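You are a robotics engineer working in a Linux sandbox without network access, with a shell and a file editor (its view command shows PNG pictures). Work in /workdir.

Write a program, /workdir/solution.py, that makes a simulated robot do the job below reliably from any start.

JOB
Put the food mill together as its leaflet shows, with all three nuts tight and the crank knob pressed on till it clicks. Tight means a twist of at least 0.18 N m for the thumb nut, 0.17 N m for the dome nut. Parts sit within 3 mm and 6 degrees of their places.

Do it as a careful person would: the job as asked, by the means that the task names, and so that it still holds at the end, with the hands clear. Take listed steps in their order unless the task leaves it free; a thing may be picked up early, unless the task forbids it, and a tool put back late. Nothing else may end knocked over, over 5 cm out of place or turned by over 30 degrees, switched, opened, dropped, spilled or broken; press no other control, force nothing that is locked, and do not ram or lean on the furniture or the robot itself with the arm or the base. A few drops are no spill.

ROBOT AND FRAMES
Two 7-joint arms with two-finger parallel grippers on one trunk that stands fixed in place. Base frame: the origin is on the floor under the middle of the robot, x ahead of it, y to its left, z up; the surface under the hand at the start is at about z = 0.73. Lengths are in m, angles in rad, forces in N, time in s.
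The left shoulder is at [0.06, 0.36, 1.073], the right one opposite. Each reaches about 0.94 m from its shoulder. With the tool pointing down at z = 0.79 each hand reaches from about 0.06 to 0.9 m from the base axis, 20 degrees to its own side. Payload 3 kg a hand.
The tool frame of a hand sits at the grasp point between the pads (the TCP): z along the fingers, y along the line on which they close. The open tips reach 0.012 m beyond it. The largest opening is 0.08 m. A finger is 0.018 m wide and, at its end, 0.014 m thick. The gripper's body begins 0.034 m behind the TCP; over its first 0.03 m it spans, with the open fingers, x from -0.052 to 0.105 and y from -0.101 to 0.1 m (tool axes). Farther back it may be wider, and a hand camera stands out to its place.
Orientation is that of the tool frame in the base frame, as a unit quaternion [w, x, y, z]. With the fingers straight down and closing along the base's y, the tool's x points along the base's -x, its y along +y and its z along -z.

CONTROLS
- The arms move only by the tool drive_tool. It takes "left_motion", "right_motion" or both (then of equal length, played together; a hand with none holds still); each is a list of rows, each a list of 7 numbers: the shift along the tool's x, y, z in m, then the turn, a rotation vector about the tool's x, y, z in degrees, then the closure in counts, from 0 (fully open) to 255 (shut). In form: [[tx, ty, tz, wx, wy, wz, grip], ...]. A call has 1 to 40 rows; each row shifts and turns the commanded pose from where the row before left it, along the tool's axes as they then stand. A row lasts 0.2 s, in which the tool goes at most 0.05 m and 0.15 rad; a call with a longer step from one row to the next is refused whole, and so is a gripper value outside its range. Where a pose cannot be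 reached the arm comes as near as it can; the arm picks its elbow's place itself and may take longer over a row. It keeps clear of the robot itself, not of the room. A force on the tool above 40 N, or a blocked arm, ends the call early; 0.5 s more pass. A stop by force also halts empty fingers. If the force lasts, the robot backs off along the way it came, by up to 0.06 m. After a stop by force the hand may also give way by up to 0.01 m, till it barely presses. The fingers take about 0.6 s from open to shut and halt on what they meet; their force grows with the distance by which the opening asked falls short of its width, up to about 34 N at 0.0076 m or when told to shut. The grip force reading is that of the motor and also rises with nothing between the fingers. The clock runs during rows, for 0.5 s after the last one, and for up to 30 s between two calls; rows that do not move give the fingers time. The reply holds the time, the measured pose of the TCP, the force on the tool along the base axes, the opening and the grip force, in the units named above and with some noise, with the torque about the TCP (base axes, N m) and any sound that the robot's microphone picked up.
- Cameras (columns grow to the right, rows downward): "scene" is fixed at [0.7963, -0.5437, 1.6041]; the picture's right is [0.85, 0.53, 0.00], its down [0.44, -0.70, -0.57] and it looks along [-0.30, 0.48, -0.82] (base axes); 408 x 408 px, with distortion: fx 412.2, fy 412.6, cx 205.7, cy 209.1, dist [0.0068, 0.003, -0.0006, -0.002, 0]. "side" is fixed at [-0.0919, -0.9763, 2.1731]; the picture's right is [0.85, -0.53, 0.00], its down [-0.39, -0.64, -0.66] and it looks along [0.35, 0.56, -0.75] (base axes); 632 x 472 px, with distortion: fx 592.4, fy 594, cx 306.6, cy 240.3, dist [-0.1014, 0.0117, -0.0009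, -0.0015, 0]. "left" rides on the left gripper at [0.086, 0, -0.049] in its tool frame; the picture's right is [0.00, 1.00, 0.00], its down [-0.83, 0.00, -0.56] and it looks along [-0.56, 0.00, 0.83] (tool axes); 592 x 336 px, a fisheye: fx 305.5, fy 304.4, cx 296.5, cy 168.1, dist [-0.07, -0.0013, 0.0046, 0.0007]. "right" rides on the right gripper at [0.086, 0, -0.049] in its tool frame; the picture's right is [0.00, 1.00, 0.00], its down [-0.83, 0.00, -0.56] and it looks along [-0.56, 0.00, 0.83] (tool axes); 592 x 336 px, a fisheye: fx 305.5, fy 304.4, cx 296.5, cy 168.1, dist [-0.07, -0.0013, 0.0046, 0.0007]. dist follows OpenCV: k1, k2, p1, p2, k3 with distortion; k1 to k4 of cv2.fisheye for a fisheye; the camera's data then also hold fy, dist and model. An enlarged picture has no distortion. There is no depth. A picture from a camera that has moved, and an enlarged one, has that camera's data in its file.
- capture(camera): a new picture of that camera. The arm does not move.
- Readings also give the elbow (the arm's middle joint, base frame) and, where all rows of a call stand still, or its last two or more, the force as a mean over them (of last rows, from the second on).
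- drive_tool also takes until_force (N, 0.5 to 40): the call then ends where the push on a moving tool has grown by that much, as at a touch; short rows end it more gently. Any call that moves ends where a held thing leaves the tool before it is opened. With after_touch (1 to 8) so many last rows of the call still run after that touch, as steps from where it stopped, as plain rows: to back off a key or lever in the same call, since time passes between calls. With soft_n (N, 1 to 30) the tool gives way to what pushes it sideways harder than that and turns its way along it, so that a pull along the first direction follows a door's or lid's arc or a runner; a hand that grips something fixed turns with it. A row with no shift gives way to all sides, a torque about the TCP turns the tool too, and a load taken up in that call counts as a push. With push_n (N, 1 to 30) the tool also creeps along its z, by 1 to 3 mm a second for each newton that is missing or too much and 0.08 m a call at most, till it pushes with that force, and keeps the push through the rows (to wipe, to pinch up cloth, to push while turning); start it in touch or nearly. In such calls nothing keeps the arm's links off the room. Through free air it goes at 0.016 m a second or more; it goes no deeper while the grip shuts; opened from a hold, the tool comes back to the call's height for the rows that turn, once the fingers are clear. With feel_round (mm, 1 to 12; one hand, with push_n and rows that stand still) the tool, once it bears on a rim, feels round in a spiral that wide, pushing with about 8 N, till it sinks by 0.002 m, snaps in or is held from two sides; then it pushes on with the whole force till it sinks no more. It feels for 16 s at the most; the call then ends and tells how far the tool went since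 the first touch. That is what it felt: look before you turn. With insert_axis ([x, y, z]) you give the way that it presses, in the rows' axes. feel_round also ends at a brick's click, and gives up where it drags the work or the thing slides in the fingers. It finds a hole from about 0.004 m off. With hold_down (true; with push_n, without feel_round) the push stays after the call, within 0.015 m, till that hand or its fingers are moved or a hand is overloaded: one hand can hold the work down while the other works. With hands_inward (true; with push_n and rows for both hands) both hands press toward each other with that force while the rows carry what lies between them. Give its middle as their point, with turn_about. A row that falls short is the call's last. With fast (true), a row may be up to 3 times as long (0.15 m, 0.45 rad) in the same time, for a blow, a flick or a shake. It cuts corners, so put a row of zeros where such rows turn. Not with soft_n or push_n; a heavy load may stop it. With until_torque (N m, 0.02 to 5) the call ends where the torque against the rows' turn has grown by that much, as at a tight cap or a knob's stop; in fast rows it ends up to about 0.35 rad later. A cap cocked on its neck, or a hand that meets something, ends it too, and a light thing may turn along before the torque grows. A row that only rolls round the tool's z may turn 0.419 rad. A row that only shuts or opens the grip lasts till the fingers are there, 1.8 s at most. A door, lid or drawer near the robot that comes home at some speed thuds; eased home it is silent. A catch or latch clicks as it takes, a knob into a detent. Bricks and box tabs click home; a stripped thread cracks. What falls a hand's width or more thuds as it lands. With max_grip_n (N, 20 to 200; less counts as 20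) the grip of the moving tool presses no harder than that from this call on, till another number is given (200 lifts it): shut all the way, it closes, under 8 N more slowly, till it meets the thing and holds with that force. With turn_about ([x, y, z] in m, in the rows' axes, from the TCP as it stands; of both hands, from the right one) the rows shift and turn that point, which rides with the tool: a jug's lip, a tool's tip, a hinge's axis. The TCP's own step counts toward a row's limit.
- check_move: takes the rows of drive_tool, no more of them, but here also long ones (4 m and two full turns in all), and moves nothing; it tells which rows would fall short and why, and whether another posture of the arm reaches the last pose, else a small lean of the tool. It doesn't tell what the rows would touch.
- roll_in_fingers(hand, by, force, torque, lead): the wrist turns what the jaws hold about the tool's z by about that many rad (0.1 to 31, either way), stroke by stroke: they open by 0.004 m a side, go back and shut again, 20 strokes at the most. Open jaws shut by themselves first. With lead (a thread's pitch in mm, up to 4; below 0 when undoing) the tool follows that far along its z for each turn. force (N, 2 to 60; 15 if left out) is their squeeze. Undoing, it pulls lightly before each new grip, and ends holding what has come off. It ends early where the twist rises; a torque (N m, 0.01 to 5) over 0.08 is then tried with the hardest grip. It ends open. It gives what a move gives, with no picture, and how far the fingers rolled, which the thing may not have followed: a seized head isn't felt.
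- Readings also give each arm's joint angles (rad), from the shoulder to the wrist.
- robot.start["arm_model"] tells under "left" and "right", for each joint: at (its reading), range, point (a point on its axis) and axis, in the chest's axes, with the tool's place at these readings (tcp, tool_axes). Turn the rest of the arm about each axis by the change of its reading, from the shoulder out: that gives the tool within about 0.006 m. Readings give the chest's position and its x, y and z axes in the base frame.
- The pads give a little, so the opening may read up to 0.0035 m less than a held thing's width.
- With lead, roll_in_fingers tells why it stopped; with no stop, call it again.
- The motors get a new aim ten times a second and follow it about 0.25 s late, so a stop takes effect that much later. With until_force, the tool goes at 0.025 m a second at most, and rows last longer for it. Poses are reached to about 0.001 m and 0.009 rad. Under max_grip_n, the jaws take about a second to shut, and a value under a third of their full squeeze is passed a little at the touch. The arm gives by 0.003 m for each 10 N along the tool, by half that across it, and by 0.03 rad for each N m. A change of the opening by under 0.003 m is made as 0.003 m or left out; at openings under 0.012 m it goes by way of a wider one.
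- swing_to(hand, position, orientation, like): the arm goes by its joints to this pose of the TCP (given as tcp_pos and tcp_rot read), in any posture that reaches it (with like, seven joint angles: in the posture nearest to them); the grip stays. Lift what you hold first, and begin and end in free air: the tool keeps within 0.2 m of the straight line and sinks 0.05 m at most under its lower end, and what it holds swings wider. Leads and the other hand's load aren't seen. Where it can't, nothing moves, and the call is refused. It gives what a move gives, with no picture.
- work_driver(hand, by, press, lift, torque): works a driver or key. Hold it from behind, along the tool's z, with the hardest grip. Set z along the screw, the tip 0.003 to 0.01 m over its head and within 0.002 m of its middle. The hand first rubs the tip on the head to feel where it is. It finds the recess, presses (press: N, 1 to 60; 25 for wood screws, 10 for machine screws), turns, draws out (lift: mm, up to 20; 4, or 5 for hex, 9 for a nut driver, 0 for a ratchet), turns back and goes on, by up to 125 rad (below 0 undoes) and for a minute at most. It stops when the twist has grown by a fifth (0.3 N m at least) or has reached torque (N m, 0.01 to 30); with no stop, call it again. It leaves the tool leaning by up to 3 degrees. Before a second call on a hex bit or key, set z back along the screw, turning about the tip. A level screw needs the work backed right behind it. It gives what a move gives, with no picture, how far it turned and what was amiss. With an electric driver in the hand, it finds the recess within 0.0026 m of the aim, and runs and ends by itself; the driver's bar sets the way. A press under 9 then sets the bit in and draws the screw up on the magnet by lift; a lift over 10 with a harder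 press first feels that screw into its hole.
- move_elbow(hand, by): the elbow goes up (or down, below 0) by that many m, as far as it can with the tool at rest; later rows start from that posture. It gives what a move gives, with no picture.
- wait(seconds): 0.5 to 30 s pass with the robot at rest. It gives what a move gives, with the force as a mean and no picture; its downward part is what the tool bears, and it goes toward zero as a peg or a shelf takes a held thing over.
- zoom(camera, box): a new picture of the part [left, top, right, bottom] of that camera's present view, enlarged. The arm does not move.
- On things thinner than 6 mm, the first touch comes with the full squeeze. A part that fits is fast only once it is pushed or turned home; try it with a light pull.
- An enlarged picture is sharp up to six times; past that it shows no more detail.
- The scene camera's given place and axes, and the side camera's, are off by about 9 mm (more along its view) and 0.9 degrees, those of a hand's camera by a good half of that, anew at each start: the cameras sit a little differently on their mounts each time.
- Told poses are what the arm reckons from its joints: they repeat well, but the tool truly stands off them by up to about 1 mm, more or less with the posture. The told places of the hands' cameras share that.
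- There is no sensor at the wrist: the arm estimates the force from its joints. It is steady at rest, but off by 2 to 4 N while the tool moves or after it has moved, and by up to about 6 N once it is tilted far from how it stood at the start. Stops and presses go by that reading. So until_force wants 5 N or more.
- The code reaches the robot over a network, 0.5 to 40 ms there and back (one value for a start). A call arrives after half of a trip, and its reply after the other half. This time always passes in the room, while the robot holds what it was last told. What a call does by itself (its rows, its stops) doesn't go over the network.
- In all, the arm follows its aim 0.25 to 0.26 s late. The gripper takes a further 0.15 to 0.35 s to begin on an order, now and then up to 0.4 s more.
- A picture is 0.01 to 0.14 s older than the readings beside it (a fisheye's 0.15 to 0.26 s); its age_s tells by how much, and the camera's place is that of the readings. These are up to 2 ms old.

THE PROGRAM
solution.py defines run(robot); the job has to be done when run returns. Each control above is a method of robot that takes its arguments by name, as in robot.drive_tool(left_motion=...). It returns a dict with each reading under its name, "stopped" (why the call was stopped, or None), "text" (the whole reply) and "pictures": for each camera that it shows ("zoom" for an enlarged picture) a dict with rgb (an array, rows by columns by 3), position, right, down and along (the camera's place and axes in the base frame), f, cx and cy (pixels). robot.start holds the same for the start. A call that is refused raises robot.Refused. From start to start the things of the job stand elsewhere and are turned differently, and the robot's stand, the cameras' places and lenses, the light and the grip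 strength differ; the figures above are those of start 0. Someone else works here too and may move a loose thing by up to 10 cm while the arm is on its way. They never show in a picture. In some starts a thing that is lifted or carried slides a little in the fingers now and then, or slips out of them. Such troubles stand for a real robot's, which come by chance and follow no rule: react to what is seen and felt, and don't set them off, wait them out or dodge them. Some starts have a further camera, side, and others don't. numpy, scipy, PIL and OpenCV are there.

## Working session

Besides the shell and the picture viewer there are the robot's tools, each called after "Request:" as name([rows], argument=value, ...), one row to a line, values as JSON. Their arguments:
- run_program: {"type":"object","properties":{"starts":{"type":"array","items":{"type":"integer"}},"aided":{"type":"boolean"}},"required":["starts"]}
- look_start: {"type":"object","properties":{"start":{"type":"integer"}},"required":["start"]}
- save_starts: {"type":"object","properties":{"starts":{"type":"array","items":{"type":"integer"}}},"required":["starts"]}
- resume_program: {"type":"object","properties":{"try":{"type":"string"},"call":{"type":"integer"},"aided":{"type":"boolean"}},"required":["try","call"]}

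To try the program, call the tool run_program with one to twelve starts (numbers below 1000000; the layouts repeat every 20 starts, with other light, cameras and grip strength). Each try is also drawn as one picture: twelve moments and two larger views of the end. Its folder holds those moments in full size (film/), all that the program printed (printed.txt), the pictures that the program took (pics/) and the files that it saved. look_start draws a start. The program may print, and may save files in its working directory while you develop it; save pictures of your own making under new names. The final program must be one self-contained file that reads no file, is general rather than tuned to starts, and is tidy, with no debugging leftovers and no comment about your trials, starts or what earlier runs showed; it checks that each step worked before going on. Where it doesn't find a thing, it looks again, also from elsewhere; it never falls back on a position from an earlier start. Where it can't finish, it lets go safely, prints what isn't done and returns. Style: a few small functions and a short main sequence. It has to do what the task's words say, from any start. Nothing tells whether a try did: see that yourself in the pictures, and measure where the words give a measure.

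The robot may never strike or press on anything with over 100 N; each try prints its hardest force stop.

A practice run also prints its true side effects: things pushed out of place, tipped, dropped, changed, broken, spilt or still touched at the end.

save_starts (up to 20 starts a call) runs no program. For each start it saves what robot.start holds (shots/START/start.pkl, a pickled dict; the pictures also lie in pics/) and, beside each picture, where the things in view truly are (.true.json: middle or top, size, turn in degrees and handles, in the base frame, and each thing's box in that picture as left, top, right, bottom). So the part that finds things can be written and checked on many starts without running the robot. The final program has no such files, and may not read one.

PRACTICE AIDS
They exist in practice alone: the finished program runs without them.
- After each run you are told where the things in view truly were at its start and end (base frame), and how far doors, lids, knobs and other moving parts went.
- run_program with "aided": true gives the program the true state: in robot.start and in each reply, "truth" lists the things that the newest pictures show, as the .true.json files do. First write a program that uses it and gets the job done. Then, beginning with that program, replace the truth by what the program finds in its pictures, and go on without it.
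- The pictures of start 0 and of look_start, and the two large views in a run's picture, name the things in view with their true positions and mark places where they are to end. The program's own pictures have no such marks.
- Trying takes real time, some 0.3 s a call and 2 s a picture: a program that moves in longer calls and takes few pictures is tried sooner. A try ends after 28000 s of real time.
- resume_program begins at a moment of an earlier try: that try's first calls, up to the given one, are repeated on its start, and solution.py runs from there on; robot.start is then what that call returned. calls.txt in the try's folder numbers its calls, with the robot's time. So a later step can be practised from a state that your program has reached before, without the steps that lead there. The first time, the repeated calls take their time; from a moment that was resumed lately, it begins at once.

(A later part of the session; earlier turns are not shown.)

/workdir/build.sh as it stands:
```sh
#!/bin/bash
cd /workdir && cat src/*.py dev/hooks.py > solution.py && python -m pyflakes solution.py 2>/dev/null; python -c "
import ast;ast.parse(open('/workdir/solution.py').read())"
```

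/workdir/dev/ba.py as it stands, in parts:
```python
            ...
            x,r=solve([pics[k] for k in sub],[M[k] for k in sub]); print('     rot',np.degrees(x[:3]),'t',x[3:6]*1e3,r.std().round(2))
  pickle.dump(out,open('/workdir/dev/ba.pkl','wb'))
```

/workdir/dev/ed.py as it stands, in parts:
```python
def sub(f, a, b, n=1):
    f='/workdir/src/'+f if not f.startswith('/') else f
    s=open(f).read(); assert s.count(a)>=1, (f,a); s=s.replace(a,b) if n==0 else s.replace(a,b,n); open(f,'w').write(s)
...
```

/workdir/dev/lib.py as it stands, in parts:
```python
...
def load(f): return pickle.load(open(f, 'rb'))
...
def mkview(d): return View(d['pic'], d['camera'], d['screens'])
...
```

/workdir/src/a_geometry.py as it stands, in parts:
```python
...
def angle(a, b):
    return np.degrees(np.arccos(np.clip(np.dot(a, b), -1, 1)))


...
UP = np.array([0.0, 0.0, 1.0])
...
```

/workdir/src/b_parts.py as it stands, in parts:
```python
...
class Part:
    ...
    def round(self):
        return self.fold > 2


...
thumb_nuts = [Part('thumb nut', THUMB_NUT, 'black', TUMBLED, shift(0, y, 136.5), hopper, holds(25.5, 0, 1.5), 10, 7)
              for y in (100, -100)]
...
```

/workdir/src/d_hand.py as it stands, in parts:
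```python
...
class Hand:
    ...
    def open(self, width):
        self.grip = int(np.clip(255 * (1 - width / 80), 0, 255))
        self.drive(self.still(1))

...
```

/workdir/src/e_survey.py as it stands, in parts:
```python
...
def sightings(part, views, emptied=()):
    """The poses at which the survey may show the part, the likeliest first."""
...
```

```bash
cd /workdir && cat src/e_survey.py src/f_bench.py
```

```text
# ---------------------------------------------------------------- the survey of the bench

CORNER, CELL, CELLS = np.array([200, -480]), 2.0, (380, 520)
HEIGHTS = np.r_[728:790:3, 791:1005:5]


def from_plan(view, z):
    """The homography from the bench's plan at height z to the picture."""
    lens = np.array([[view.focal, 0, view.middle[0]], [0, view.focal, view.middle[1]], [0, 0, 1]])
    return lens @ view.camera[:3, :3].T @ np.c_[(0, CELL, 0), (CELL, 0, 0), (*CORNER, z) - view.eye]


def agreement(views):
    """For each height and each cell of the plan, how well the pictures agree on a pattern there."""
    layers = []
    for view in views:
        grey = cv2.GaussianBlur(np.log(view.rgb.mean(2, dtype=np.float32) + 15), (0, 0), 1.2)
        detail = grey - cv2.GaussianBlur(grey, (0, 0), 3.5)
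        detail /= np.sqrt(cv2.GaussianBlur(detail ** 2, (0, 0), 3) + 0.015 ** 2)
        layers.append(np.dstack([detail, detail ** 2, np.ones_like(detail)]) * view.clear[..., None])
    scores = []
    for z in HEIGHTS:
        total, squares, count = cv2.split(sum(
            cv2.warpPerspective(layer, from_plan(view, z), CELLS[::-1], flags=cv2.INTER_LINEAR | cv2.WARP_INVERSE_MAP)
            for view, layer in zip(views, layers)))
        scores.append(cv2.GaussianBlur((total ** 2 - squares) / np.maximum(count * (count - 1), 12), (0, 0), 1.5))
    return np.array(scores)


def point_cloud(views):
    """Patches where the pictures agree best along their rays, and do not show bare wood behind."""
    scores = agreement(views)
    kept = scores > 0.25
    k, i, j = np.nonzero(kept)
    points = np.c_[CORNER + CELL * np.c_[i, j], HEIGHTS[k]]
    shown, best, wood = 0, 0, 0
    for view in views:
        rivals = reduce(np.maximum, (cv2.warpPerspective(score, from_plan(view, z), view.rgb.shape[1::-1])
                                     for score, z in zip(scores, HEIGHTS)))
        layers = np.dstack([view.clear, rivals, cv2.erode(tint_mask(view.rgb, 'wood'), np.ones((7, 7)))])
        clear, rival, bare = sample(layers, view.pixels(points)).T
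        shown, best, wood = shown + clear, best + clear * (scores[kept] > 0.9 * rival), wood + clear * bare
    kept[k, i, j] = (shown > 3.5) & (best >= 0.75 * shown) & ((wood < 0.5) | (points[:, 2] < BOARD + 25))
    patches = ndimage.label(kept, np.ones((3, 3, 3)))[0][k, i, j]
    return points[(patches > 0) & (np.bincount(patches)[patches] > 12 + (points[:, 2] - 780).clip(0))]


def surfaces(views):
    """Points on the bare white top, on the bare boards that lie on it, and all over those boards."""
    plan = grid(np.arange(200, 840, 4), np.arange(-440, 560, 4), (0,)).reshape(160, -1, 3)
    wood, white = (votes(views, [tint_mask(view.rgb, tint) for view in views], plan + z * UP).T > 0.75
                   for tint, z in (('wood', BOARD), ('white', TABLE)))
    on_top = np.outer(white.mean(1) > 0.12, white.mean(0) > 0.12)
    boards = np.zeros(wood.shape, np.uint8)
    for outline in cv2.findContours(np.uint8(ndimage.binary_opening(wood & on_top)), cv2.RETR_EXTERNAL, 1)[0]:
        middle, size, yaw = cv2.minAreaRect(outline)
        if min(size) > 15:
            cv2.fillConvexPoly(boards, np.int32(cv2.boxPoints((middle, np.add(size, 1), yaw)).round()), 1)
    return plan[white & on_top] + TABLE * UP, plan[wood & (boards > 0)] + BOARD * UP, plan[boards > 0] + BOARD * UP


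def votes(views, masks, points):
    """For each point the share of the pictures showing it in which it falls on the mask."""
    found, shown = sum(sample(np.dstack([mask * view.clear, view.clear]), view.pixels(points))
                       for view, mask in zip(views, masks)).T
    return found / np.maximum(shown, 3.5)


def rests_like(part, pose):
    """The poses that the part may have if it lies about there, either way round."""
    return [placed(rest, pose[:3, 3]) for rest in part.rests if part.round
            or abs(unit(rest[:2, 0]) @ unit(pose[:2, 0])) > np.cos(np.radians(part.sweep + 3))]


def likely_places(part, views, step):
    """The places on the bench where the pictures have the part's colour and some edges."""
    lows = [moved(rest, part.shape.points)[:, 2].min() for rest in part.rests]
    heights = np.arange(min(part.floors) - max(lows), max(part.floors) - min(lows) + 5, 9)
    places = grid(np.arange(210, 830, step), np.arange(-440, 500, step), heights)
    if part is hopper:
        return places
    masks = [(cv2.blur(tint_mask(view.rgb, part.tint), (19, 19)) > 0.3)
             & (cv2.blur(norm(view.field(1), axis=2), (23, 23)) > 0.06) for view in views]
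    return places[votes(views, masks, places) > 0.6]


def facing(views, place):
    """The pictures that show the place best."""
    around = place + grid((-50, 0, 50), (-50, 0, 50), (0,))
    return sorted(views, key=lambda view: norm(view.eye - place) / 100 - sample(view.clear, view.pixels(around)).sum())[:5]


def tinted(part, pose, views):
    """How well the pictures have the part's colour at that pose."""
    masks = [tint_mask(view.rgb, part.tint) for view in views]
    return min(1, 0.3 + votes(views, masks, moved(pose, part.shape.points[::7] * 0.8)).mean())


def plausible(part, pose, views):
    """How well the part at that pose agrees with the pictures' colours and with lying on the bench."""
    low = moved(pose, part.shape.points)[:, 2].min()
    return 1 if part is hopper else tinted(part, pose, views) * np.interp(low, (716, 724, 752, 766), (0.5, 1, 1, 0.5))


def sightings(part, views, emptied=()):
    """The poses at which the survey may show the part, the likeliest first."""
    step, small = 3.5 + part.shape.radius / 25, part.shape.radius < 30
    places = likely_places(part, views, step)
    sketches = leaning(0, 50, 90, 180, step=60) if part.round else spun(part.sweep, 180)
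    tiles, rough = places[:, :2] // 110, []
    for tile in np.unique(tiles, axis=0):
        some = places[(tiles == tile).all(1)]
        middle = some.mean(0)
        rough += search(part.shape, [placed(pose, middle) for pose in sketches], facing(views, middle),
                        some - middle, 0.5 * step)
    if small:
        rough = [search(part.shape, [placed(sketch, pose[:3, 3]) for sketch in sketches], facing(views, pose[:3, 3]),
                        cube(4.5, 1.5), 0.8)[0] for pose in distinct(rough, emptied)[:40]]
    found = []
    for pose in distinct(rough, emptied)[:8 if small else 3]:
        pose, share = best_fit(part.shape, rests_like(part, pose), facing(views, pose[:3, 3]),
                               cube(1.5 * step, step / 2), 3)
        found.append((share * plausible(part, pose, views), pose))
    note('sightings', part.name, [(round(float(s), 2), *p[:3, 3].round().astype(int).tolist()) for s, p in sorted(found, key=lambda f: -f[0])[:4]])
    return distinct(found, emptied)


def distinct(scored, taken):
    """The best of the scored poses at each place that is not taken."""
    poses = []
    for _, pose in sorted(scored, key=lambda pair: -pair[0]):
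        if all(norm(pose[:2, 3] - other[:2, 3]) > 17 for other in [*poses, *taken]):
            poses.append(pose)
    return poses


def columns(points):
    """The points, thinned out, and the space under them."""
    points = np.concatenate([points[points[:, 2] - drop > BOARD * (drop > 0)] - (0, 0, drop) for drop in range(0, 260, 14)])
    return points[np.unique(points // (4, 4, 4), axis=0, return_index=True)[1]]


# ---------------------------------------------------------------- what the robot knows

class Bench:
    """The two hands, the latest survey, and the mill with the parts that are on it."""

    def __init__(self, robot):
        self.hands = self.right, self.left = Hand(robot, 'right'), Hand(robot, 'left')
        self.mill, self.fitted, self.misses = None, {hopper: np.eye(4)}, []

    def use(self, hand):
        """Gets the other hand out of the way."""
        (self.left if hand is self.right else self.right).park()
        return hand

    def survey(self):
        """Looks at the whole bench from all round, for the boards and for all that stands up."""
        self.views, self.emptied, self.sighted = [], [], {}
        for hand in sorted(self.hands, key=lambda hand: hand.side):
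            middle = np.array([550, 65 + 165 * self.use(hand).sign, TABLE])
            if not hand.load:
                hand.open(80)
            for yaw in (215, 145, 75, 5, -65):
                hand.move(*hand.route(viewpoint(middle, -hand.sign * yaw, 10, 520)))
                self.views.append(hand.look(middle, 1000))
        self.bare_top, self.bare_boards, self.boards = surfaces(self.views)
        cloud = point_cloud(self.views)
        by_board = cKDTree(self.boards[:, :2]).query(cloud[:, :2])[0] < 6
        self.things = cloud[cloud[:, 2] > np.where(by_board, BOARD, TABLE) + 7.5]
        dump('ring', self.views)
        if paddle_rotor not in self.fitted:  # its thin, mirroring shaft does not show in the cloud
            self.things = np.concatenate([self.things, moved(self.sightings(paddle_rotor)[0], ROTOR.points)])

    def sightings(self, part):
        if part not in self.sighted:
            self.sighted[part] = sightings(part, self.views, self.emptied)
        return self.sighted[part]

    def forget(self, part, pose):
        """Notes that the part no longer lies there."""
        self.things = self.without(part, pose)
        self.emptied.append(pose)

    def without(self, part, pose):
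        return self.things[cKDTree(moved(pose, part.shape.points)).query(self.things)[0] > 7]

    def obstacles(self, place, part=None, pose=None):
        """Points on all things near the place, except on the part at that pose."""
        points = self.without(part, pose) if part else self.things
        if self.mill is not None:
            local = moved(inv(self.mill), points)
            points = np.concatenate([points[norm(local[:, :2], axis=1) > 118], self.mill_points(part)])
        points = np.concatenate([columns(points[norm(points[:, :2] - place[:2], axis=1) < 330]), self.boards])
        return points[norm(points[:, :2] - place[:2], axis=1) < 330]

    def mill_points(self, but=None):
        return np.concatenate([moved(self.mill @ pose, part.shape.points)
                               for part, pose in self.fitted.items() if part is not but])

    def screens(self, *but):
        return [moved(self.mill @ pose, part.shape.faces) for part, pose in self.fitted.items() if part not in but]

    def refine_mill(self, views):
        shape = BARRED_HOPPER if cross_bar in self.fitted else HOPPER
        return refine(shape, self.mill, views, 3, 0.5, LEVEL, self.screens(hopper, cross_bar))

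    def seat(self, part):
        """Where the part belongs, as its host now stands."""
        return self.mill @ self.fitted[part.host] @ inv(part.host.seat) @ part.seat


# ---------------------------------------------------------------- looking closely

def two_views(bench, hand, pose, radius, *details):
    """Pictures of the place from two sides, each followed by those of the details (place and radius)."""
    place, obstacles = pose[:3, 3], bench.obstacles(pose[:3, 3])
    options = []
    for yaw, further in grid(hand.bearing(pose) + np.arange(-135, 181, 45), (0, 90)):
        tool = viewpoint(place, yaw, 5, (330 if radius > 45 else 210) + further)
        options.append((hand.awkward(tool) + hand.crowding(shift(z=-20) @ tool, 80, obstacles) + further / 15, tool))
    views, sides = [], []
    for cost, tool in sorted(options, key=lambda option: option[0]):
        if cost < 40 and all(angle(tool[:3, 1], side) > 60 for side in sides) and bench.use(hand).reaches(tool):
            hand.travel(tool)
            views += [hand.look(*detail) for detail in [(place, radius), *details]]
            sides.append(tool[:3, 1])
            if len(sides) == 2:
                return views
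    raise Trouble('the camera cannot get a good view')


def inspect(bench, part, guess):
    """Measures how a loose part lies near the guess. Gives its pose, the share of its edges seen, and the pictures."""
    hand = bench.right if bench.right.stretch(placed(DOWN, guess[:3, 3])) < 700 else bench.left
    views = two_views(bench, hand, guess, part.shape.radius + 20)
    screens = bench.screens(part) if apart(guess, bench.mill) < 220 else ()
    poses = [guess, *rests_like(part, guess)]
    rough = search(part.shape, poses[::5], views, cube(15, 3), 2.5, screens)[0][1]
    pose, share = best_fit(part.shape, [placed(pose, rough[:3, 3]) for pose in poses], views, cube(4.5, 1.5),
                           screens=screens)
    if part.round:
        x, y, z = pose[:3, 2]
        pose = placed(turn(z=np.degrees(np.arctan2(y, x))) @ turn(y=angle(UP, (x, y, z))), pose[:3, 3])
    note('inspect', part.name, pose, share, views, part.shape, 'tilt', angle(UP, pose[:3, 2]))
    return pose, share, views


def locate(bench, part, last_seen):
    """Finds a loose part: where it was last seen, else where the survey shows it, else by a new survey."""
    def guesses():
        if last_seen is not None:
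            yield last_seen
        else:
            yield from bench.sightings(part)[:2]
        bench.survey()
        yield from bench.sightings(part)[:5]

    for guess in guesses():
        with suppress(Trouble):
            pose, share, views = inspect(bench, part, guess)
            if share > 0.6 and tinted(part, pose, views * 2) > 0.5:
                return pose, views
    raise Trouble(f'the {part.name} is nowhere to be seen')


def look_at_mill(bench, part):
    """Measures the hopper anew. Gives the pictures, which also show the part's seat closely."""
    for attempt in range(3):
        if attempt:
            bench.survey()
        if attempt or bench.mill is None:
            bench.mill = bench.sightings(hopper)[0]
        detail = bench.seat(part)[:3, 3], np.clip(part.shape.radius + 12, 45, 75)
        views = two_views(bench, bench.right, bench.mill @ shift(-10, 0, 120), 140, detail)
        level = placed(tipping(bench.mill[:3, 2], UP) @ bench.mill, (*bench.mill[:2, 3], TABLE))
        steps = np.arange(-18, 19, 2)
        bench.mill = search(HOPPER, [level @ turn(z=yaw) for yaw in range(-12, 13, 2)], views[::2],
                            grid(steps, steps, (0,)), 1.5)[0][1]
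        bench.mill, share = bench.refine_mill(views[::2])
        note('mill', bench.mill, share, views[::2], HOPPER)
        if share > 0.45:
            return views
    raise Trouble('the hopper is nowhere to be seen')


def look_at_seat(bench, part):
    """Measures the hopper, and the part's host if that is free to turn."""
    views = look_at_mill(bench, part)
    if not part.host.round and part.host is not hopper:
        if (pose := measure(bench, part.host, views)) is None:
            raise Trouble(f'the {part.host.name} is not on its seat')
        bench.fitted[part.host] = inv(bench.mill) @ pose


def measure(bench, part, views):
    """The pose of a part on the mill, or None if it isn't there."""
    seat = bench.seat(part)
    yaws = [0] if part.round else np.arange(-180, 180, 4 * part.fold) / part.fold
    poses = [seat @ inv(part.seat) @ turn(z=yaw) @ part.seat for yaw in yaws]
    offsets = grid(np.arange(-3, 4, 1.5), np.arange(-3, 4, 1.5), np.arange(-4.5, part.proud + 7, 1.5))
    pose, share = best_fit(part.shape, poses, views, offsets, 3, screens=bench.screens(part))
    if part.round:
        pose = placed(tipping(seat[:3, 2], pose[:3, 2]) @ seat, pose[:3, 3])
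    if part is sieve_disc:  # the mirroring wall blurs its height, but lying level it can only be on the ledge
        pose = placed(seat if angle(UP, pose[:3, 2]) < 5 else pose, (*pose[:2, 3], seat[2, 3]))
    note('measure', part.name, pose, share, views, part.shape, off_seat(bench, part, pose), inv(seat) @ pose)
    return pose if share > 0.45 and angle(seat[:3, 2], pose[:3, 2]) < 12 else None


def off_seat(bench, part, pose):
    """How far the part at that pose is from its seat where it meets its host, in the seat's axes."""
    joint = np.array([-part.seat[0, 3] * (part is crank_arm), 0, 0])
    return moved(inv(bench.seat(part)) @ pose, joint) - joint


def in_hand(bench, hand):
    """Measures anew how the load lies in the fingers."""
    part, held = hand.load.part, hand.load.held
    view = hand.look(moved(hand.pose, (10, 0, 18)), min(part.shape.radius + 12, 70))
    hand.drive(hand.still(1))
    if abs(hand.opening - hand.load.width) > 4.5:
        raise Trouble(f'the {part.name} has slipped out of the fingers')
    poses = [hand.pose @ shift(z=7.5) @ turn(y=pitch) @ shift(z=-7.5) @ held for pitch in range(-24, 25, 6)]
    offsets = grid(np.arange(-8, 8.1), [-1, 0, 1], np.arange(-4, 12.1)) @ hand.pose[:3, :3].T
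    pose, share = best_fit(part.shape, poses, [view], offsets, 3, screens=bench.screens())
    if part.round:
        pose = placed(tipping((hand.pose @ held)[:3, 2], pose[:3, 2]) @ hand.pose @ held, pose[:3, 3])
    note('in hand', part.name, pose, share, [view], part.shape, inv(hand.pose) @ pose @ inv(held), hand.opening)
    if share < 0.45:
        raise Trouble(f'the {part.name} cannot be made out in the fingers')
    hand.load.held = inv(hand.pose) @ pose
```

```bash
cd /workdir && cat src/g_handling.py src/h_steps.py dev/hooks.py
```

```text
# ---------------------------------------------------------------- choosing a grip

SPARE = 9  # how much wider than a part the fingers open
PITCHES = -26, 50  # how far the hand can lean with its fingertips on the bench


@dataclass
class Grip:
    """A way to take a part: the tool's pose, and the part's pose in the tool frame."""
    part: Part
    hand: Hand
    tool: np.ndarray
    held: np.ndarray
    width: float
    skew: float
    cant: float
    cost: float


def lowest_tip(tool, opening):
    return moved(tool, grid((-8, 8), (-opening / 2 - 14, opening / 2 + 14), (11.5,)))[:, 2].min()


def grips(hand, part, pose, holds, skews, obstacles):
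    """The grips on the part that lie within the hand's reach."""
    floor = moved(pose, part.shape.points)[:, 2].min() + 1
    for (hold, width), skew, cant in itertools.product(holds, skews, (0,) if part.round else (0, -8, 8, -16, 16)):
        tool = pose @ hold @ turn(y=skew) @ turn(x=cant) @ DOWN @ shift(z=-7.5)
        least = max(0, floor - lowest_tip(tool, width))
        if tool[2, 2] < -0.62 and abs(tool[2, 1]) < 0.3 and hand.stretch(tool) < 712:
            for rise in np.arange(least, 6.5, 3)[:2]:
                raised = shift(z=rise) @ tool
                cost = (2 * rise + abs(cant) + 30 * abs(tool[2, 1]) + angle(-UP, tool[:3, 2]) / 6
                        + hand.awkward(raised) + hand.crowding(raised, width + SPARE, obstacles))
                yield Grip(part, hand, raised, inv(raised) @ pose, width, skew, cant, cost)


def ways_to_fit(bench, hand, part, pose, obstacles):
    """Grips with which the part can go straight onto the mill: cost, grip, and the tool's pose there."""
    seat, mill = bench.seat(part), bench.mill_points(part)
    found = grips(hand, part, pose, part.holds, range(-part.skew, part.skew + 1, 5), obstacles)
    for grip, yaw in itertools.product(found, np.arange(0, 360, 360 / part.fold)):
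        goal = seat @ turn(z=yaw) @ inv(grip.held)
        if hand.stretch(goal) < 712:
            clear = shift(z=24 * (part is sieve_disc)) @ goal
            crowding = hand.crowding(clear, grip.width + SPARE, mill) / 2
            yield grip.cost + abs(grip.skew) / 2 + hand.awkward(goal) + crowding, grip, goal


def ways_to_lay(hand, part, pose, obstacles):
    """Grips with which the part can be laid down anew, as upright as the hand can turn it."""
    skews = range(-156, 157, 6) if part.round else range(-30, 31, 10)
    for grip in grips(hand, part, pose, [*part.holds, *part.spare_holds], skews, obstacles):
        pitch = np.clip(grip.skew, *PITCHES)
        askew = np.interp(abs(grip.skew - pitch), (part.topples / 4, part.topples * 0.7, part.topples, 96, 120), (0, 25, 100, 110, 190))
        yield grip.cost + 40 + abs(pitch) / 6 + askew, grip, None


def free_spots(bench, part, pose):
    """Places with room for the part that are handy for the right hand, each with a cost."""
    radius, spots = part.shape.radius + 18, []
    things = cKDTree(np.concatenate([bench.without(part, pose), bench.mill_points()])[:, :2])
    for surface, dislike in ((bench.bare_boards, 0), (bench.bare_top, 15)):
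        some = surface[(surface[:, :2] % 20 < 4).all(1) & (surface[:, 1] > -250)]
        bare = cKDTree(surface).query_ball_point(some, radius, return_length=True) * 16 / (np.pi * radius ** 2)
        costs = 300 * (0.96 - bare).clip(0) + things.query_ball_point(some[:, :2], radius, return_length=True) / 3
        costs += [3 * bench.right.awkward(placed(DOWN, spot)) for spot in some] + norm(some[:, :2] - (500, 0), axis=1) / 20
        spots += zip(costs + dislike, some)
    return distinct([(-cost, shift(*spot)) for cost, spot in spots], [])


def lay_pose(bench, grip):
    """The tool's pose that lays the part on a free spot, where it can be taken up again."""
    hand, part, pitch, options = grip.hand, grip.part, np.clip(grip.skew, *PITCHES), []
    for rank, spot in enumerate(free_spots(bench, part, grip.tool @ grip.held)[:15]):
        obstacles = bench.obstacles(spot[:3, 3], part, grip.tool @ grip.held)
        for yaw in range(0, 360, 30):
            tool = tool_pose(spot[:3, 3], yaw, pitch) @ turn(x=-grip.cant)
            points = moved(tool @ grip.held, part.shape.points)
            tool = shift(*spot[:3, 3] - (*points[:, :2].mean(0), min(points[:, 2].min(), lowest_tip(tool, grip.width)))) @ tool
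            again = [tool_pose(tool[:3, 3], yaw, np.clip(pitch - grip.skew, *PITCHES))] if part.round else [
                tool @ grip.held @ hold @ DOWN @ shift(z=-7.5) for hold, _ in part.holds]
            costs = [hand.awkward(stop) + hand.crowding(shift(z=4) @ stop, grip.width + SPARE, obstacles)
                     for stop in (tool, *again)]
            options.append((2 * rank + costs[0] + np.mean(costs[1:]), tool))
    for cost, tool in sorted(options, key=lambda option: option[0])[:15]:
        if hand.reaches(grip.tool, tool):
            note('spot', cost, tool)
            return tool
    return None


def alike(grip, other):
    return grip.hand is other.hand and apart(grip.tool, other.tool) < 12 and norm(rotvec(inv(other.tool) @ grip.tool)) < 18


def plan(bench, part, pose):
    """The best grip, the tool's pose to which it leads, and whether that is on the mill."""
    obstacles, options = bench.obstacles(pose[:3, 3], part, pose), []
    for hand in bench.hands:
        ways = list(ways_to_lay(hand, part, pose, obstacles)) if part is not paddle_rotor else []
        if hand is bench.right or part.skew:
            ways += ways_to_fit(bench, hand, part, pose, obstacles)
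        options += [(cost + 5 * (hand is bench.left) + 25 * sum(alike(grip, miss) for miss in bench.misses), grip, goal)
                    for cost, grip, goal in ways]
    failed = []
    for cost, grip, goal in sorted(options, key=lambda option: option[0]):
        if len(failed) > 12 or cost > 250:
            break
        if any(alike(grip, other) for other in failed):
            continue
        hand = bench.use(grip.hand)
        if goal is not None and hand.reaches(grip.tool, goal):
            note('plan fit', hand.side, cost, grip.cost, grip.skew, hand.yaw_and_lean(grip.tool), hand.yaw_and_lean(goal), len(failed))
            return grip, goal, True
        if goal is None and hand.reaches(grip.tool) and (spot := lay_pose(bench, grip)) is not None:
            note('plan lay', hand.side, cost, grip.cost, grip.skew, grip.width, hand.yaw_and_lean(grip.tool), hand.yaw_and_lean(spot), len(failed))
            return grip, spot, False
        failed.append(grip)
    raise Trouble(f'there is no way to take the {part.name}')


# ---------------------------------------------------------------- handling

def pick(bench, grip, views):
    """Takes the part and lifts it."""
    part, hand, pose = grip.part, grip.hand, grip.tool @ grip.held
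    bench.misses.append(grip)
    hand.open(grip.width + SPARE)
    hand.travel(grip.tool @ shift(z=-45))
    view = hand.look(pose[:3, 3], min(part.shape.radius + 8, 70))
    now, _ = refine(part.shape, pose, [*views, view], 2, 0.4)
    seen, share = refine(part.shape, now, [view], 1.5, 0.5)
    note('pregrasp', part.name, now, share, [view], part.shape, now[:3, 3] - pose[:3, 3], seen[:3, 3] - now[:3, 3])
    if share < 0.45:
        raise Trouble(f'the {part.name} has been moved')
    tool = shift(*now[:3, 3] - pose[:3, 3]) @ grip.tool
    hand.move(tool @ shift(z=-22), stride=12, until_force=8)
    hand.feel(tool)
    note('at grasp', inv(tool) @ hand.pose)
    if apart(hand.pose, tool) > 4:
        raise Trouble(f'the fingers met something on the way to the {part.name}')
    hand.load = replace(grip, tool=hand.pose, held=inv(hand.pose) @ placed(pose, now[:3, 3]))
    hand.open(0)
    bench.forget(part, pose)
    hand.move(shift(z=30) @ hand.pose, stride=8)
    in_hand(bench, hand)
    bench.misses.clear()


def release(hand):
    """Opens the fingers and draws them back."""
    hand.open(hand.opening + SPARE + 2)
    hand.load = None
    hand.move(hand.pose @ shift(z=-25), stride=10)
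    hand.move(shift(z=40) @ hand.pose)


def lay_down(hand, tool):
    """Sets the load down with the tool about there, and lets go. Gives the pose that it had."""
    hand.travel(shift(z=25) @ tool)
    hand.feel(shift(z=-4) @ tool)
    pose = hand.pose @ hand.load.held
    note('laid', pose, hand.pose[:3, 3] - tool[:3, 3])
    release(hand)
    return pose


def recover(bench):
    """After trouble: puts back what is still held, and raises the hands."""
    for hand in bench.hands[::-1]:
        with suppress(Trouble):
            if hand.load and hand.opening > 2:
                lay_down(hand, hand.load.tool)
        if hand.opening < 2 or not hand.load:
            hand.load = None
            if hand.pose[2, 3] < TRAVEL:
                hand.move(hand.pose @ shift(z=-35), stride=8)
                hand.move(shift(z=max(0, TRAVEL - hand.pose[2, 3])) @ hand.pose)


def hover(bench, hand, way):
    """Carries the load to just over its seat, turned by way, and makes sure that the mill is still there."""
    part = hand.load.part
    for _ in range(3):
        seat = bench.seat(part) @ way
        hand.travel(seat @ shift(z=part.entry + (60 if part is paddle_rotor else 20)) @ inv(hand.load.held))
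        in_hand(bench, hand)
        view = hand.look(moved(bench.mill, (0, 0, 60)), 1000)
        mill, share = bench.refine_mill([view])
        note('hover', mill, share, [view], HOPPER, inv(bench.mill) @ mill)
        if share > 0.35 and apart(mill, bench.mill) < 3:
            return seat
        look_at_seat(bench, part)
    raise Trouble('the hopper does not stay in its place')


def lower_disc(bench, hand, seat):
    """Lowers the disc into the bowl as far as the rim lets the hand go."""
    goal, rim = seat @ inv(hand.load.held), bench.mill_points()
    goal = next(shift(z=rise) @ goal for rise in range(90) if gaps(shift(z=rise) @ goal, 30, rim).min(initial=9) > 2.5)
    hand.move(shift(z=12) @ goal, stride=10)
    hand.feel(goal)
    note('disc let go', inv(seat) @ hand.pose @ hand.load.held)


def set_on(bench, hand, way):
    """Carries the load to the mill and sets it on its seat, turned by way. Feels for the hole if it must."""
    part = hand.load.part
    for _ in range(3):
        seat = hover(bench, hand, way)
        if part is sieve_disc:
            return lower_disc(bench, hand, seat)
        hand.move(seat @ shift(z=part.entry + 3) @ inv(hand.load.held), stride=10, until_force=8)
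        hand.feel(seat @ shift(z=-3) @ inv(hand.load.held))
        note('down', inv(seat) @ hand.pose @ hand.load.held)
        if (inv(seat) @ hand.pose @ hand.load.held)[2, 3] > part.proud:
            hand.push(-seat[:3, 2], 10, feel_round=4)
            note('felt', inv(seat) @ hand.pose @ hand.load.held)
        in_hand(bench, hand)
        pose = hand.pose @ hand.load.held
        off = off_seat(bench, part, pose)
        note('off', off, inv(seat) @ pose)
        if off[2] < part.proud + 2 and norm(off[:2]) < 4.5 and angle(seat[:3, 2], pose[:3, 2]) < 9:
            return
        hand.move(seat @ shift(z=part.entry + 20) @ inv(seat) @ hand.pose, stride=8)
    raise Trouble(f'the {part.name} does not go onto its seat')


# ---------------------------------------------------------------- fastening

def reach_round(bench, part, pose, yaw):
    """Puts the right hand's open fingers round a part that stands on the mill at that pose. Gives the tool's pose."""
    hand = bench.right
    hold, width = part.holds[0]
    tool = tool_pose((*pose[:2, 3], (bench.seat(part) @ hold)[2, 3] + 9), yaw)
    hand.load = None
    hand.open(width + 12)
    if apart(hand.pose, tool) > 15:
        bench.use(hand).travel(shift(z=45) @ tool)
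        hand.feel(tool)
    hand.move(tool, stride=4)
    return tool


def screw_down(hand, tool, stretch):
    """Turns a nut till it is tight. After each stretch of so many rad the tool goes back to its pose."""
    turned = 0
    while turned < 75:
        turned += hand.roll(stretch, 0.21)
        note('rolled', turned, hand.pose[:3, 3] - tool[:3, 3], hand.stopped)
        stopped = hand.stopped
        hand.move(tool)
        if stopped and 'twist' in stopped:
            note('last', hand.roll(0.9, 0.3), hand.stopped)
        if stopped:
            return 'twist' in stopped
    return False


def tighten_thumb_nut(bench, part, pose):
    hand = bench.right
    tight = screw_down(hand, reach_round(bench, part, pose, hand.bearing(pose) + 100), 5)
    hand.move(shift(z=60) @ hand.pose, stride=15)
    return tight


def tighten_dome_nut(bench, part, pose):
    """The rotor turns with this nut, so the left fingertips stand in the crank's way."""
    right, left, axis = bench.right, bench.left, placed(np.eye(4), bench.mill[:3, 3])
    stops = {way: axis @ turn(z=way) @ tool_pose((-74, 0, 150), 0, -55)
             for way in left.bearing(axis) + np.array([0, -12, 12, -25, 25, -40])}
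    way = min(stops, key=lambda way: left.crowding(stops[way], 0, bench.mill_points()) + abs(way - left.bearing(axis)) / 9)
    tool = reach_round(bench, part, pose, way + 208)
    left.open(0)
    left.travel(stops[way] @ shift(z=-110))
    left.move(stops[way], stride=5, until_force=9)
    note('stop', way, left.bearing(axis), inv(stops[way]) @ left.pose)
    tight = apart(left.pose, stops[way]) < 5 and screw_down(right, tool, 1)
    left.move(left.pose @ shift(z=-110), stride=12)
    left.park()
    if tight:
        back = (rotvec(bench.mill)[2] - way - 19) % 360 - 180
        middle = right.bearing(axis) + 60
        right.move(tool_pose(right.pose[:3, 3], middle - back / 2))
        right.open(0)
        right.move(tool_pose(right.pose[:3, 3], middle + back / 2))
        right.open(40)
    right.move(shift(z=60) @ right.pose, stride=15)
    return tight


def press_knob(bench, part, pose):
    hand = bench.right
    if not hand.load:
        reach_round(bench, part, pose, hand.bearing(pose))
        hand.open(0)
    for force in (12, 16, 20, 24, 28):
        if not hand.clicked:
            hand.push(-pose[:3, 2], force)
            note('pressed', force, hand.pose, hand.clicked)
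    hand.move(shift(z=1.5) @ hand.pose)
    release(hand)
    return hand.clicked


def let_go(bench, part, pose):
    release(next(hand for hand in bench.hands if hand.load))
    return True


# ---------------------------------------------------------------- the job

def bring(bench, part, last_seen):
    """Takes the part to its seat, laying it down anew on the way if it lies badly. Gives its pose, still held."""
    for _ in range(5):
        pose, views = locate(bench, part, last_seen.get(part))
        last_seen[part] = pose
        grip, goal, onto_mill = plan(bench, part, pose)
        pick(bench, grip, views)
        grip.hand.clicked = False
        if onto_mill:
            set_on(bench, grip.hand, inv(bench.seat(part)) @ goal @ grip.held)
            return grip.hand.pose @ grip.hand.load.held
        last_seen[part] = lay_down(grip.hand, goal)
    raise Trouble(f'the {part.name} does not come to lie so that it can be fitted')


def fit(bench, part, fasten):
    """Does one step of the leaflet, and tries again until the pictures show the part on its seat."""
    last_seen, pose = {}, None
    for attempt in range(7):
        try:
            if pose is None:
                if bench.mill is None or part.host in (paddle_rotor, crank_arm):
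                    look_at_seat(bench, part)
                pose = last_seen[part] = bring(bench, part, last_seen)
            fast = fasten(bench, part, pose)
            pose = measure(bench, part, look_at_mill(bench, part))
            off = np.inf if pose is None else norm(off_seat(bench, part, pose))
            if fast and off < (4 if fasten is let_go else 7):
                bench.fitted[part] = inv(bench.mill) @ pose
                return
            if off > 10:
                pose = None
            raise Trouble(f'the {part.name} is not yet home')
        except (Trouble, bench.right.robot.Refused) as trouble:
            print(f'Trouble: {trouble}.')
            note('TROUBLE', trouble)
            recover(bench)
            if fasten is let_go:
                pose = None
    raise Trouble(f'the {part.name} could not be fitted')


STEPS = [(sieve_disc, let_go), (paddle_rotor, let_go), (cross_bar, let_go), (bearing_bush, let_go),
         *[(nut, tighten_thumb_nut) for nut in thumb_nuts],
         (crank_arm, let_go), (dome_nut, tighten_dome_nut), (crank_knob, press_knob)]


def run(robot):
    bench = Bench(robot)
    try:
        for hand in bench.hands:
            hand.calibrate()
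        bench.survey()
        for part, fasten in STEPS:
            fit(bench, part, fasten)
        print('The food mill is assembled.')
    except (Trouble, robot.Refused) as trouble:
        print(f'Giving up: {trouble}. Not fitted:', ', '.join(part.name for part, _ in STEPS if part not in bench.fitted))
        recover(bench)
    for hand in bench.hands:
        with suppress(Trouble):
            hand.park()
import pickle, time
np.set_printoptions(precision=2, suppress=True, linewidth=200)
LOG, COUNT, T0, NOW = open('log.txt', 'w'), [0], time.time(), [0]
def fmt(a):
    if isinstance(a, np.ndarray) and a.shape == (4, 4): return f'{a[:3, 3]}/{rotvec(a).round(1)}'
    if isinstance(a, (float, np.floating)): return f'{a:.2f}'
    if isinstance(a, tuple): return '(' + ' '.join(map(fmt, a)) + ')'
    return str(a)
def note(*args):
    args = list(args); tag = ''
    for i, a in enumerate(args):
        if isinstance(a, list) and a and isinstance(a[0], View):
            pose, shape = args[i - 2], args[i + 1]; COUNT[0] += 1; tag = f' #{COUNT[0]}'; ims = []
            for v in a:
                im = v.rgb.copy()
                for u in v.pixels(v.edges(shape, pose)[0]): cv2.circle(im, tuple((u * 16).astype(int)), 18, (0, 255, 0), -1, cv2.LINE_AA, 4)
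                ims.append(im)
            cv2.imwrite(f'n{COUNT[0]:03d}.jpg', np.hstack(ims)[..., ::-1])
            pickle.dump(dict(args=[x for x in args if isinstance(x, (str, np.ndarray, float))], views=[vd(v) for v in a]), open(f'n{COUNT[0]:03d}.pkl', 'wb'))
            del args[i:i + 2]; break
    LOG.write(f'[{NOW[0]:.0f}] ' + ' '.join(map(fmt, args)) + tag + '\n'); LOG.flush()
def vd(v): return dict(pic=dict(rgb=v.rgb, f=v.focal, cx=v.middle[0], cy=v.middle[1]), camera=v.camera, screens=[s.astype('f4') for s in v.screens])
def say(hand, what):
    r = hand.reply; note(what, 't', r['time_s'], hand.pose[:3, 3], 'F', r[hand.side + '_force'], 'T', r[hand.side + '_ft_torque'], 'op', hand.opening, r['stopped'], '|', r['text'].split('time_s')[0][:600].replace('\n', ' '), {k: v for k, v in r.items() if not (k.startswith(('left', 'right', 'chest')) or k in ('text', 'pictures', 'truth', 'stopped', 'time_s'))})
def truths(reply):
    T = {}
    for t in reply['truth']:
        if 'centre' in t: T[t['name'] + '2' * (t['name'] in T)] = t
    return T
def dump(name, views):
    COUNT[0] += 1; pickle.dump(dict(views=[vd(v) for v in views]), open(f'{name}{COUNT[0]:03d}.pkl', 'wb')); note('dump', name, COUNT[0])
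_read = Hand.read
def _logged_read(self, reply):
    NOW[0] = reply['time_s']; self.reply = reply
    if reply.get('heard'): note('HEARD', reply['heard'])
    return _read(self, reply)
Hand.read = _logged_read
PARTS = [hopper] + [p for p, _ in STEPS]
_plan = plan
def plan(bench, part, pose):
    COUNT[0] += 1; t = time.process_time()
    pickle.dump(dict(things=bench.things.astype('f4'), boards=bench.boards.astype('f4'), top=bench.bare_top.astype('f4'), bare=bench.bare_boards.astype('f4'), mill=bench.mill, fitted={PARTS.index(p): v for p, v in bench.fitted.items()}, part=PARTS.index(part), pose=pose), open(f'plan{COUNT[0]:03d}.pkl', 'wb'))
    try: return _plan(bench, part, pose)
    finally: note('planned', COUNT[0], time.process_time() - t)
```

```bash
cd /workdir && cat dev/mode_odd.py dev/pl.py dev/t10.py dev/lg.sh dev/ed.py; ls dev runs
```

```text
def run(robot):
    bench = Bench(robot)
    for hand in bench.hands: note('calibrated', hand.calibrate(), inv(CAMERA) @ hand.mount)
    bench.survey(); look_at_seat(bench, sieve_disc)
    bench.fitted.update({p: p.seat for p in (sieve_disc, paddle_rotor, cross_bar)})
    done = []
    for part in (bearing_bush, *thumb_nuts, crank_arm, dome_nut, crank_knob):
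        last, lays, out = None, 0, 'FAILED'
        for attempt in range(6):
            try:
                bench.emptied += done
                if last is None:
                    last = bench.sightings(part)[0]
                    low = moved(last, part.shape.points)[:, 2].min()
                    if angle(UP, last[:3, 2]) < 9 and part is not crank_arm and bench.right.stretch(placed(DOWN, last[:3, 3])) < 680:
                        out = 'plain'; done.append(last); break
                last, views = locate(bench, part, last)
                grip, goal, onto_mill = plan(bench, part, last)
                pick(bench, grip, views)
                if onto_mill:
                    hand = grip.hand; hand.feel(hand.load.tool); release(hand); done.append(last); out = f'ok after {lays} lays, {attempt - lays} troubles'; break
                last = lay_down(grip.hand, goal); lays += 1
            except (Trouble, robot.Refused) as trouble:
                note('TROUBLE', trouble); recover(bench)
        if out != 'plain': print(part.name, out)
        note('=====', part.name, out); bench.fitted[part] = part.seat
    for hand in bench.hands: hand.park()
from lib import *
import pickle
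def note(*a): print(*[(f'{x[:3,3]}/{rotvec(x).round(1)}' if isinstance(x,np.ndarray) and x.shape==(4,4) else x) for x in a])
import lib; lib.note=note; lib.dump=lambda *a: None
PARTS=[hopper]+[p for p,_ in STEPS]
class Fake:
    start=dict(left_tcp_pos=[.33,.5,1.1],right_tcp_pos=[.33,-.5,1.1],left_tcp_rot=[0,0,1,0],right_tcp_rot=[0,0,1,0],left_opening=.08,right_opening=.08)
    def check_move(self,**k): return dict(text='')
def bench_from(f):
    D=load(f); b=Bench(Fake()); b.things,b.boards,b.mill=D['things'].astype(float),D['boards'].astype(float),D['mill']; b.bare_top=D['top'].astype(float); b.bare_boards=D['bare'].astype(float); b.fitted={PARTS[i]:v for i,v in D['fitted'].items()}
    return b,PARTS[D['part']],D['pose']
def bench_ring(f):
    b=Bench(Fake()); b.views=[mkview(v) for v in load(f)['views']]; b.emptied=[]
    floor = grid(np.arange(210, 830, 4), np.arange(-440, 560, 4), (BOARD,))
    b.boards = floor[votes(b.views, [tint_mask(view.rgb, 'wood') for view in b.views], floor) > 0.7]
    cloud = point_cloud(b.views); on_board = cKDTree(b.boards[:, :2]).query(cloud[:, :2])[0] < 6
    b.things = cloud[cloud[:, 2] > np.where(on_board, BOARD, TABLE) + 5.5]; return b
def plan_map(b,out,marks=(),pts=None):
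    im=np.full((1300,2000,3),255,np.uint8); P=lambda p:(int((560-p[1])*2),int((850-p[0])*2))
    for p in b.boards: cv2.circle(im,P(p),4,(170,210,235),-1)
    pts=b.things if pts is None else pts; pts=pts[np.argsort(pts[:,2])]
    col=cv2.applyColorMap(np.clip((pts[:,2]-730)/150*255,0,255).astype(np.uint8),cv2.COLORMAP_TURBO)[:,0]
    for p,c in zip(pts,col): cv2.circle(im,P(p),2,c.tolist(),-1)
    for p in marks: cv2.drawMarker(im,P(p),(0,0,0),cv2.MARKER_CROSS,14,1)
    cv2.imwrite('/workdir/v/'+out,cv2.resize(im,None,fx=.6,fy=.6,interpolation=cv2.INTER_AREA))
from pl import *
V=[mkview(v) for v in load('/workdir/runs/020_start1/ring001.pkl')['views']]
pose=shift(430,-30,737.5)@turn(y=180); ims=[]
for v in facing(V,pose[:3,3]):
    c=v.pixels(pose[:3,3]); ims.append(cv2.resize(cv2.getRectSubPix(v.rgb,(80,80),tuple(map(float,c))),None,fx=4,fy=4,interpolation=cv2.INTER_CUBIC))
tile(ims,'a.png',5,320)
part=bearing_bush; step=3.5+part.shape.radius/25; P=likely_places(part,V,step); print(len(P), norm(P-pose[:3,3],axis=1).min())
F=facing(V,pose[:3,3]); print([round(float(s),2) for s,_ in search(BUSH,[placed(p,pose[:3,3]) for p in leaning(0,50,90,180,step=60)],F,cube(4,2),.5*step)][:3])
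p,s=best_fit(BUSH,rests_like(part,pose),F,cube(6,2),3); print(p[:3,3],angle(UP,p[:3,2]),s,plausible(part,p,V))
C=point_cloud(V); d=norm(C[:,:2]-pose[:2,3],axis=1)<18; print(d.sum(),np.unique(C[d][:,2],return_counts=True))
places=P; sketches = leaning(0, 50, 90, 180, step=60); tiles, rough = places[:, :2] // 110, []
for t in np.unique(tiles, axis=0):
    some = places[(tiles == t).all(1)]; middle = some.mean(0)
    rough += search(part.shape, [placed(q, middle) for q in sketches], facing(V, middle), some - middle, 0.5 * step)
sc={id(q):s for s,q in rough}
for q in distinct(rough,[])[:24]: print(q[:3,3].round(),round(sc[id(q)],2),round(plausible(part,q,V),2),end=' | ')
#!/bin/bash
# lg.sh run_start pattern
grep -E "${2:-.}" /workdir/runs/$1/log.txt | sed -E 's/ +/ /g; s/\[ /[/g; s/ \]/]/g; s/([0-9]\.[0-9])[0-9]/\1/g; s/stopped in row//; s/the force on the tool changed by as much as was asked.*/FORCE/' | cut -c1-${3:-170}
def sub(f, a, b, n=1):
    f='/workdir/src/'+f if not f.startswith('/') else f
    s=open(f).read(); assert s.count(a)>=1, (f,a); s=s.replace(a,b) if n==0 else s.replace(a,b,n); open(f,'w').write(s)
def between(f, a, b, new):
    f='/workdir/src/'+f
    s=open(f).read(); i=s.index(a); j=s.index(b,i) if b else len(s); open(f,'w').write(s[:i]+new+s[j:])
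dev:
D.pkl
P0.npy
ba.pkl
ba.py
ba2.py
ba3.py
ba4.py
ba5.py
ba_tcp.pkl
base.py
common.py
det.py
det2.py
dims.py
dots.py
e1.py
e10.py
e11.py
e12.py
e2.py
e3.py
e4.py
e5.py
e6.py
e7.py
e8.py
e9.py
ed.py
fing.pkl
fing.py
fing2.py
grid.py
hooks.py
lg.sh
lib.py
m1.py
m2.py
m3.py
m4.py
m5.py
mode_odd.py
mont.py
old_f_work.py
pl.py
s1.py
s2.py
state2.pkl
state2.py
sv.py
t1.py
t10.py
t2.py
t3.py
t4.py
t5.py
t6.py
t7.py
t8.py
t9.py

runs:
002_start0
003_start0
004_start0
005_start14
005_start17
005_start3
005_start7
006_start0
006_start10
007_start1
007_start11
007_start13
007_start15
007_start16
007_start19
007_start3
007_start4
007_start6
007_start7
007_start8
007_start9
008_start11
008_start3
009_start18
009_start2
010_start2
011_start2
012_start2
013_start2
014_start2
015_start2
016_start16
016_start2
017_start16
018_start16
019_start16
019_start2
020_start0
020_start1
020_start10
020_start11
020_start15
020_start19
020_start6
020_start9
```

```bash
cd /workdir && ./build.sh && cat dev/lib.py && cat > dev/t11.py <<'EOF'
from pl import *
import time,json,glob
for st in (1,6,10,15):
    V=[mkview(v) for v in load(f'/workdir/runs/020_start{st}/ring001.pkl')['views']]
    print('start',st)
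    for part in (bearing_bush,thumb_nuts[0],dome_nut,crank_knob):
        t=time.process_time(); S=sightings(part,V); print('   ',round(time.process_time()-t,1),'s tilt',round(angle(UP,S[0][:3,2])))
EOF
cd dev && OMP_NUM_THREADS=1 OPENBLAS_NUM_THREADS=1 python t11.py; for s in 1 6 10 15; do python - <<EOF
import json,glob
T=json.load(open(glob.glob('/workdir/shots/$s/pics/*scene*.true.json')[0]))
T=T if isinstance(T,list) else T.get('things',T)
print($s,[(t['name'],[round(x*1000) for x in t['centre']]) for t in T if 'centre' in t and any(k in t['name'] for k in ('bush','nut','knob'))])
EOF
done
```

```text
import pickle, sys, time, glob, os
for f in sorted(glob.glob('/workdir/src/*.py')): exec(open(f).read())
np.set_printoptions(precision=2, suppress=True, linewidth=200)
def load(f): return pickle.load(open(f, 'rb'))
def data(s): return load(sorted(glob.glob(f'/workdir/runs/00[6-8]_start{s}/D.pkl'))[-1])
def mkview(d): return View(d['pic'], d['camera'], d['screens'])
def truth(D):
    T = {}
    for t in D['truth']:
        if 'centre' in t: T[t['name'] + '2' * (t['name'] in T)] = t
    return T
def tile(ims, out, cols=4, size=450):
    ims = [cv2.resize(i, None, fx=size / max(i.shape[:2]), fy=size / max(i.shape[:2]), interpolation=cv2.INTER_AREA if size < max(i.shape[:2]) else cv2.INTER_CUBIC) for i in ims]
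    h, w = max(i.shape[0] for i in ims), max(i.shape[1] for i in ims)
    M = np.zeros(((len(ims) + cols - 1) // cols * h, cols * w, 3), np.uint8)
    for k, i in enumerate(ims): M[k // cols * h:k // cols * h + i.shape[0], k % cols * w:k % cols * w + i.shape[1]] = i
    cv2.imwrite('/workdir/v/' + out, M[..., ::-1])
def draw(view, items, crop=None, up=1, text='', screens=()):
    im = cv2.resize(view.rgb, None, fx=up, fy=up, interpolation=cv2.INTER_CUBIC); allp = []
    for shape, pose in items:
        P = view.edges(shape, pose, screens)[0]; px = (view.pixels(P) + .5) * up - .5; allp.append(px)
        for u in px: cv2.circle(im, tuple((u * 16).astype(int)), 16, (0, 255, 0), -1, cv2.LINE_AA, 4)
    if crop and len(np.concatenate(allp)):
        a = np.concatenate(allp); c = (a.min(0) + a.max(0)) / 2; h = (a.max(0) - a.min(0)).max() / 2 * crop
        im = cv2.getRectSubPix(im, (int(2 * h), int(2 * h)), tuple(map(float, c)))
    if text: cv2.putText(im, text, (3, int(im.shape[0] / 18)), 0, im.shape[0] / 550, (255, 255, 0), max(1, im.shape[0] // 300))
    return im
start 1
sightings bearing bush [(0.67, 574, 224, 761), (0.63, 432, -27, 735), (0.58, 412, 218, 749), (0.52, 358, -408, 756)]
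    28.6 s tilt 164
sightings thumb nut [(0.92, 324, 303, 738), (0.91, 291, 154, 736), (0.49, 766, -163, 767), (0.48, 738, -331, 759)]
    11.9 s tilt 27
sightings dome nut [(0.85, 362, 123, 749)]
    1.1 s tilt 3
sightings crank knob [(0.93, 410, 105, 760), (0.39, 324, 304, 757), (0.34, 760, -160, 761), (0.33, 741, -321, 775)]
    9.9 s tilt 1
start 6
sightings bearing bush [(0.91, 410, 39, 747), (0.64, 704, -9, 748), (0.52, 460, 309, 730), (0.48, 707, 19, 754)]
    26.5 s tilt 3
sightings thumb nut [(0.94, 343, 285, 746), (0.77, 297, 202, 741), (0.51, 547, -357, 746), (0.48, 410, 103, 771)]
    11.7 s tilt 3
sightings dome nut [(0.84, 283, 76, 738), (0.41, 324, -299, 757)]
    2.1 s tilt 169
sightings crank knob [(0.85, 410, 104, 759), (0.43, 303, 192, 742), (0.38, 552, -361, 741), (0.29, 638, -140, 746)]
    10.5 s tilt 1
start 10
sightings bearing bush [(0.9, 421, -87, 748), (0.68, 573, 124, 761), (0.54, 645, 125, 753), (0.43, 753, 146, 730)]
    27.1 s tilt 2
sightings thumb nut [(0.95, 294, 172, 738), (0.91, 432, 203, 741), (0.56, 416, -17, 753), (0.53, 438, -18, 743)]
    11.9 s tilt 2
sightings dome nut [(0.94, 281, 85, 744)]
    1.2 s tilt 4
sightings crank knob [(0.94, 426, -17, 753), (0.36, 201, 439, 758), (0.34, 288, 164, 730), (0.32, 707, -249, 772)]
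    10.9 s tilt 84
start 15
sightings bearing bush [(0.88, 511, -10, 747), (0.71, 674, 177, 761), (0.7, 674, 26, 761), (0.62, 805, 3, 736)]
    25.3 s tilt 6
sightings thumb nut [(0.91, 512, 164, 746), (0.85, 457, 275, 737), (0.65, 542, 55, 753), (0.57, 520, 62, 757)]
    12.0 s tilt 5
sightings dome nut [(0.85, 430, -11, 748)]
    1.4 s tilt 16
sightings crank knob [(0.99, 529, 60, 752), (0.51, 514, -442, 746), (0.49, 532, 68, 755), (0.45, 217, -342, 745)]
    11.7 s tilt 81
1 [('bearing bush', [430, -30, 737]), ('thumb nut', [324, 304, 740]), ('thumb nut', [291, 155, 737]), ('dome nut', [362, 123, 748]), ('crank knob', [410, 105, 761])]
6 [('bearing bush', [410, 40, 747]), ('thumb nut', [343, 286, 747]), ('thumb nut', [301, 202, 742]), ('dome nut', [282, 78, 738]), ('crank knob', [410, 105, 761])]
10 [('bearing bush', [421, -87, 747]), ('thumb nut', [294, 172, 737]), ('thumb nut', [433, 204, 742]), ('dome nut', [280, 86, 738]), ('crank knob', [427, -17, 753])]
15 [('bearing bush', [510, -10, 747]), ('thumb nut', [457, 273, 743]), ('thumb nut', [512, 164, 747]), ('dome nut', [429, -12, 748]), ('crank knob', [529, 60, 753])]
```

```bash
cd /workdir && python - <<'EOF'
import sys; sys.path.insert(0,'/workdir/dev')
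from ed import *
sub('h_steps.py',"for force in (12, 16, 20, 24, 28):","for force in (12, 15, 18, 21, 24, 27, 30):")
EOF
./build.sh && rm -rf runs/00[2-5]_* runs/01[0-5]_* && df -h /workdir | tail -1
```

```text
/dev/vda        252G  4.9G   77G   6% /
```

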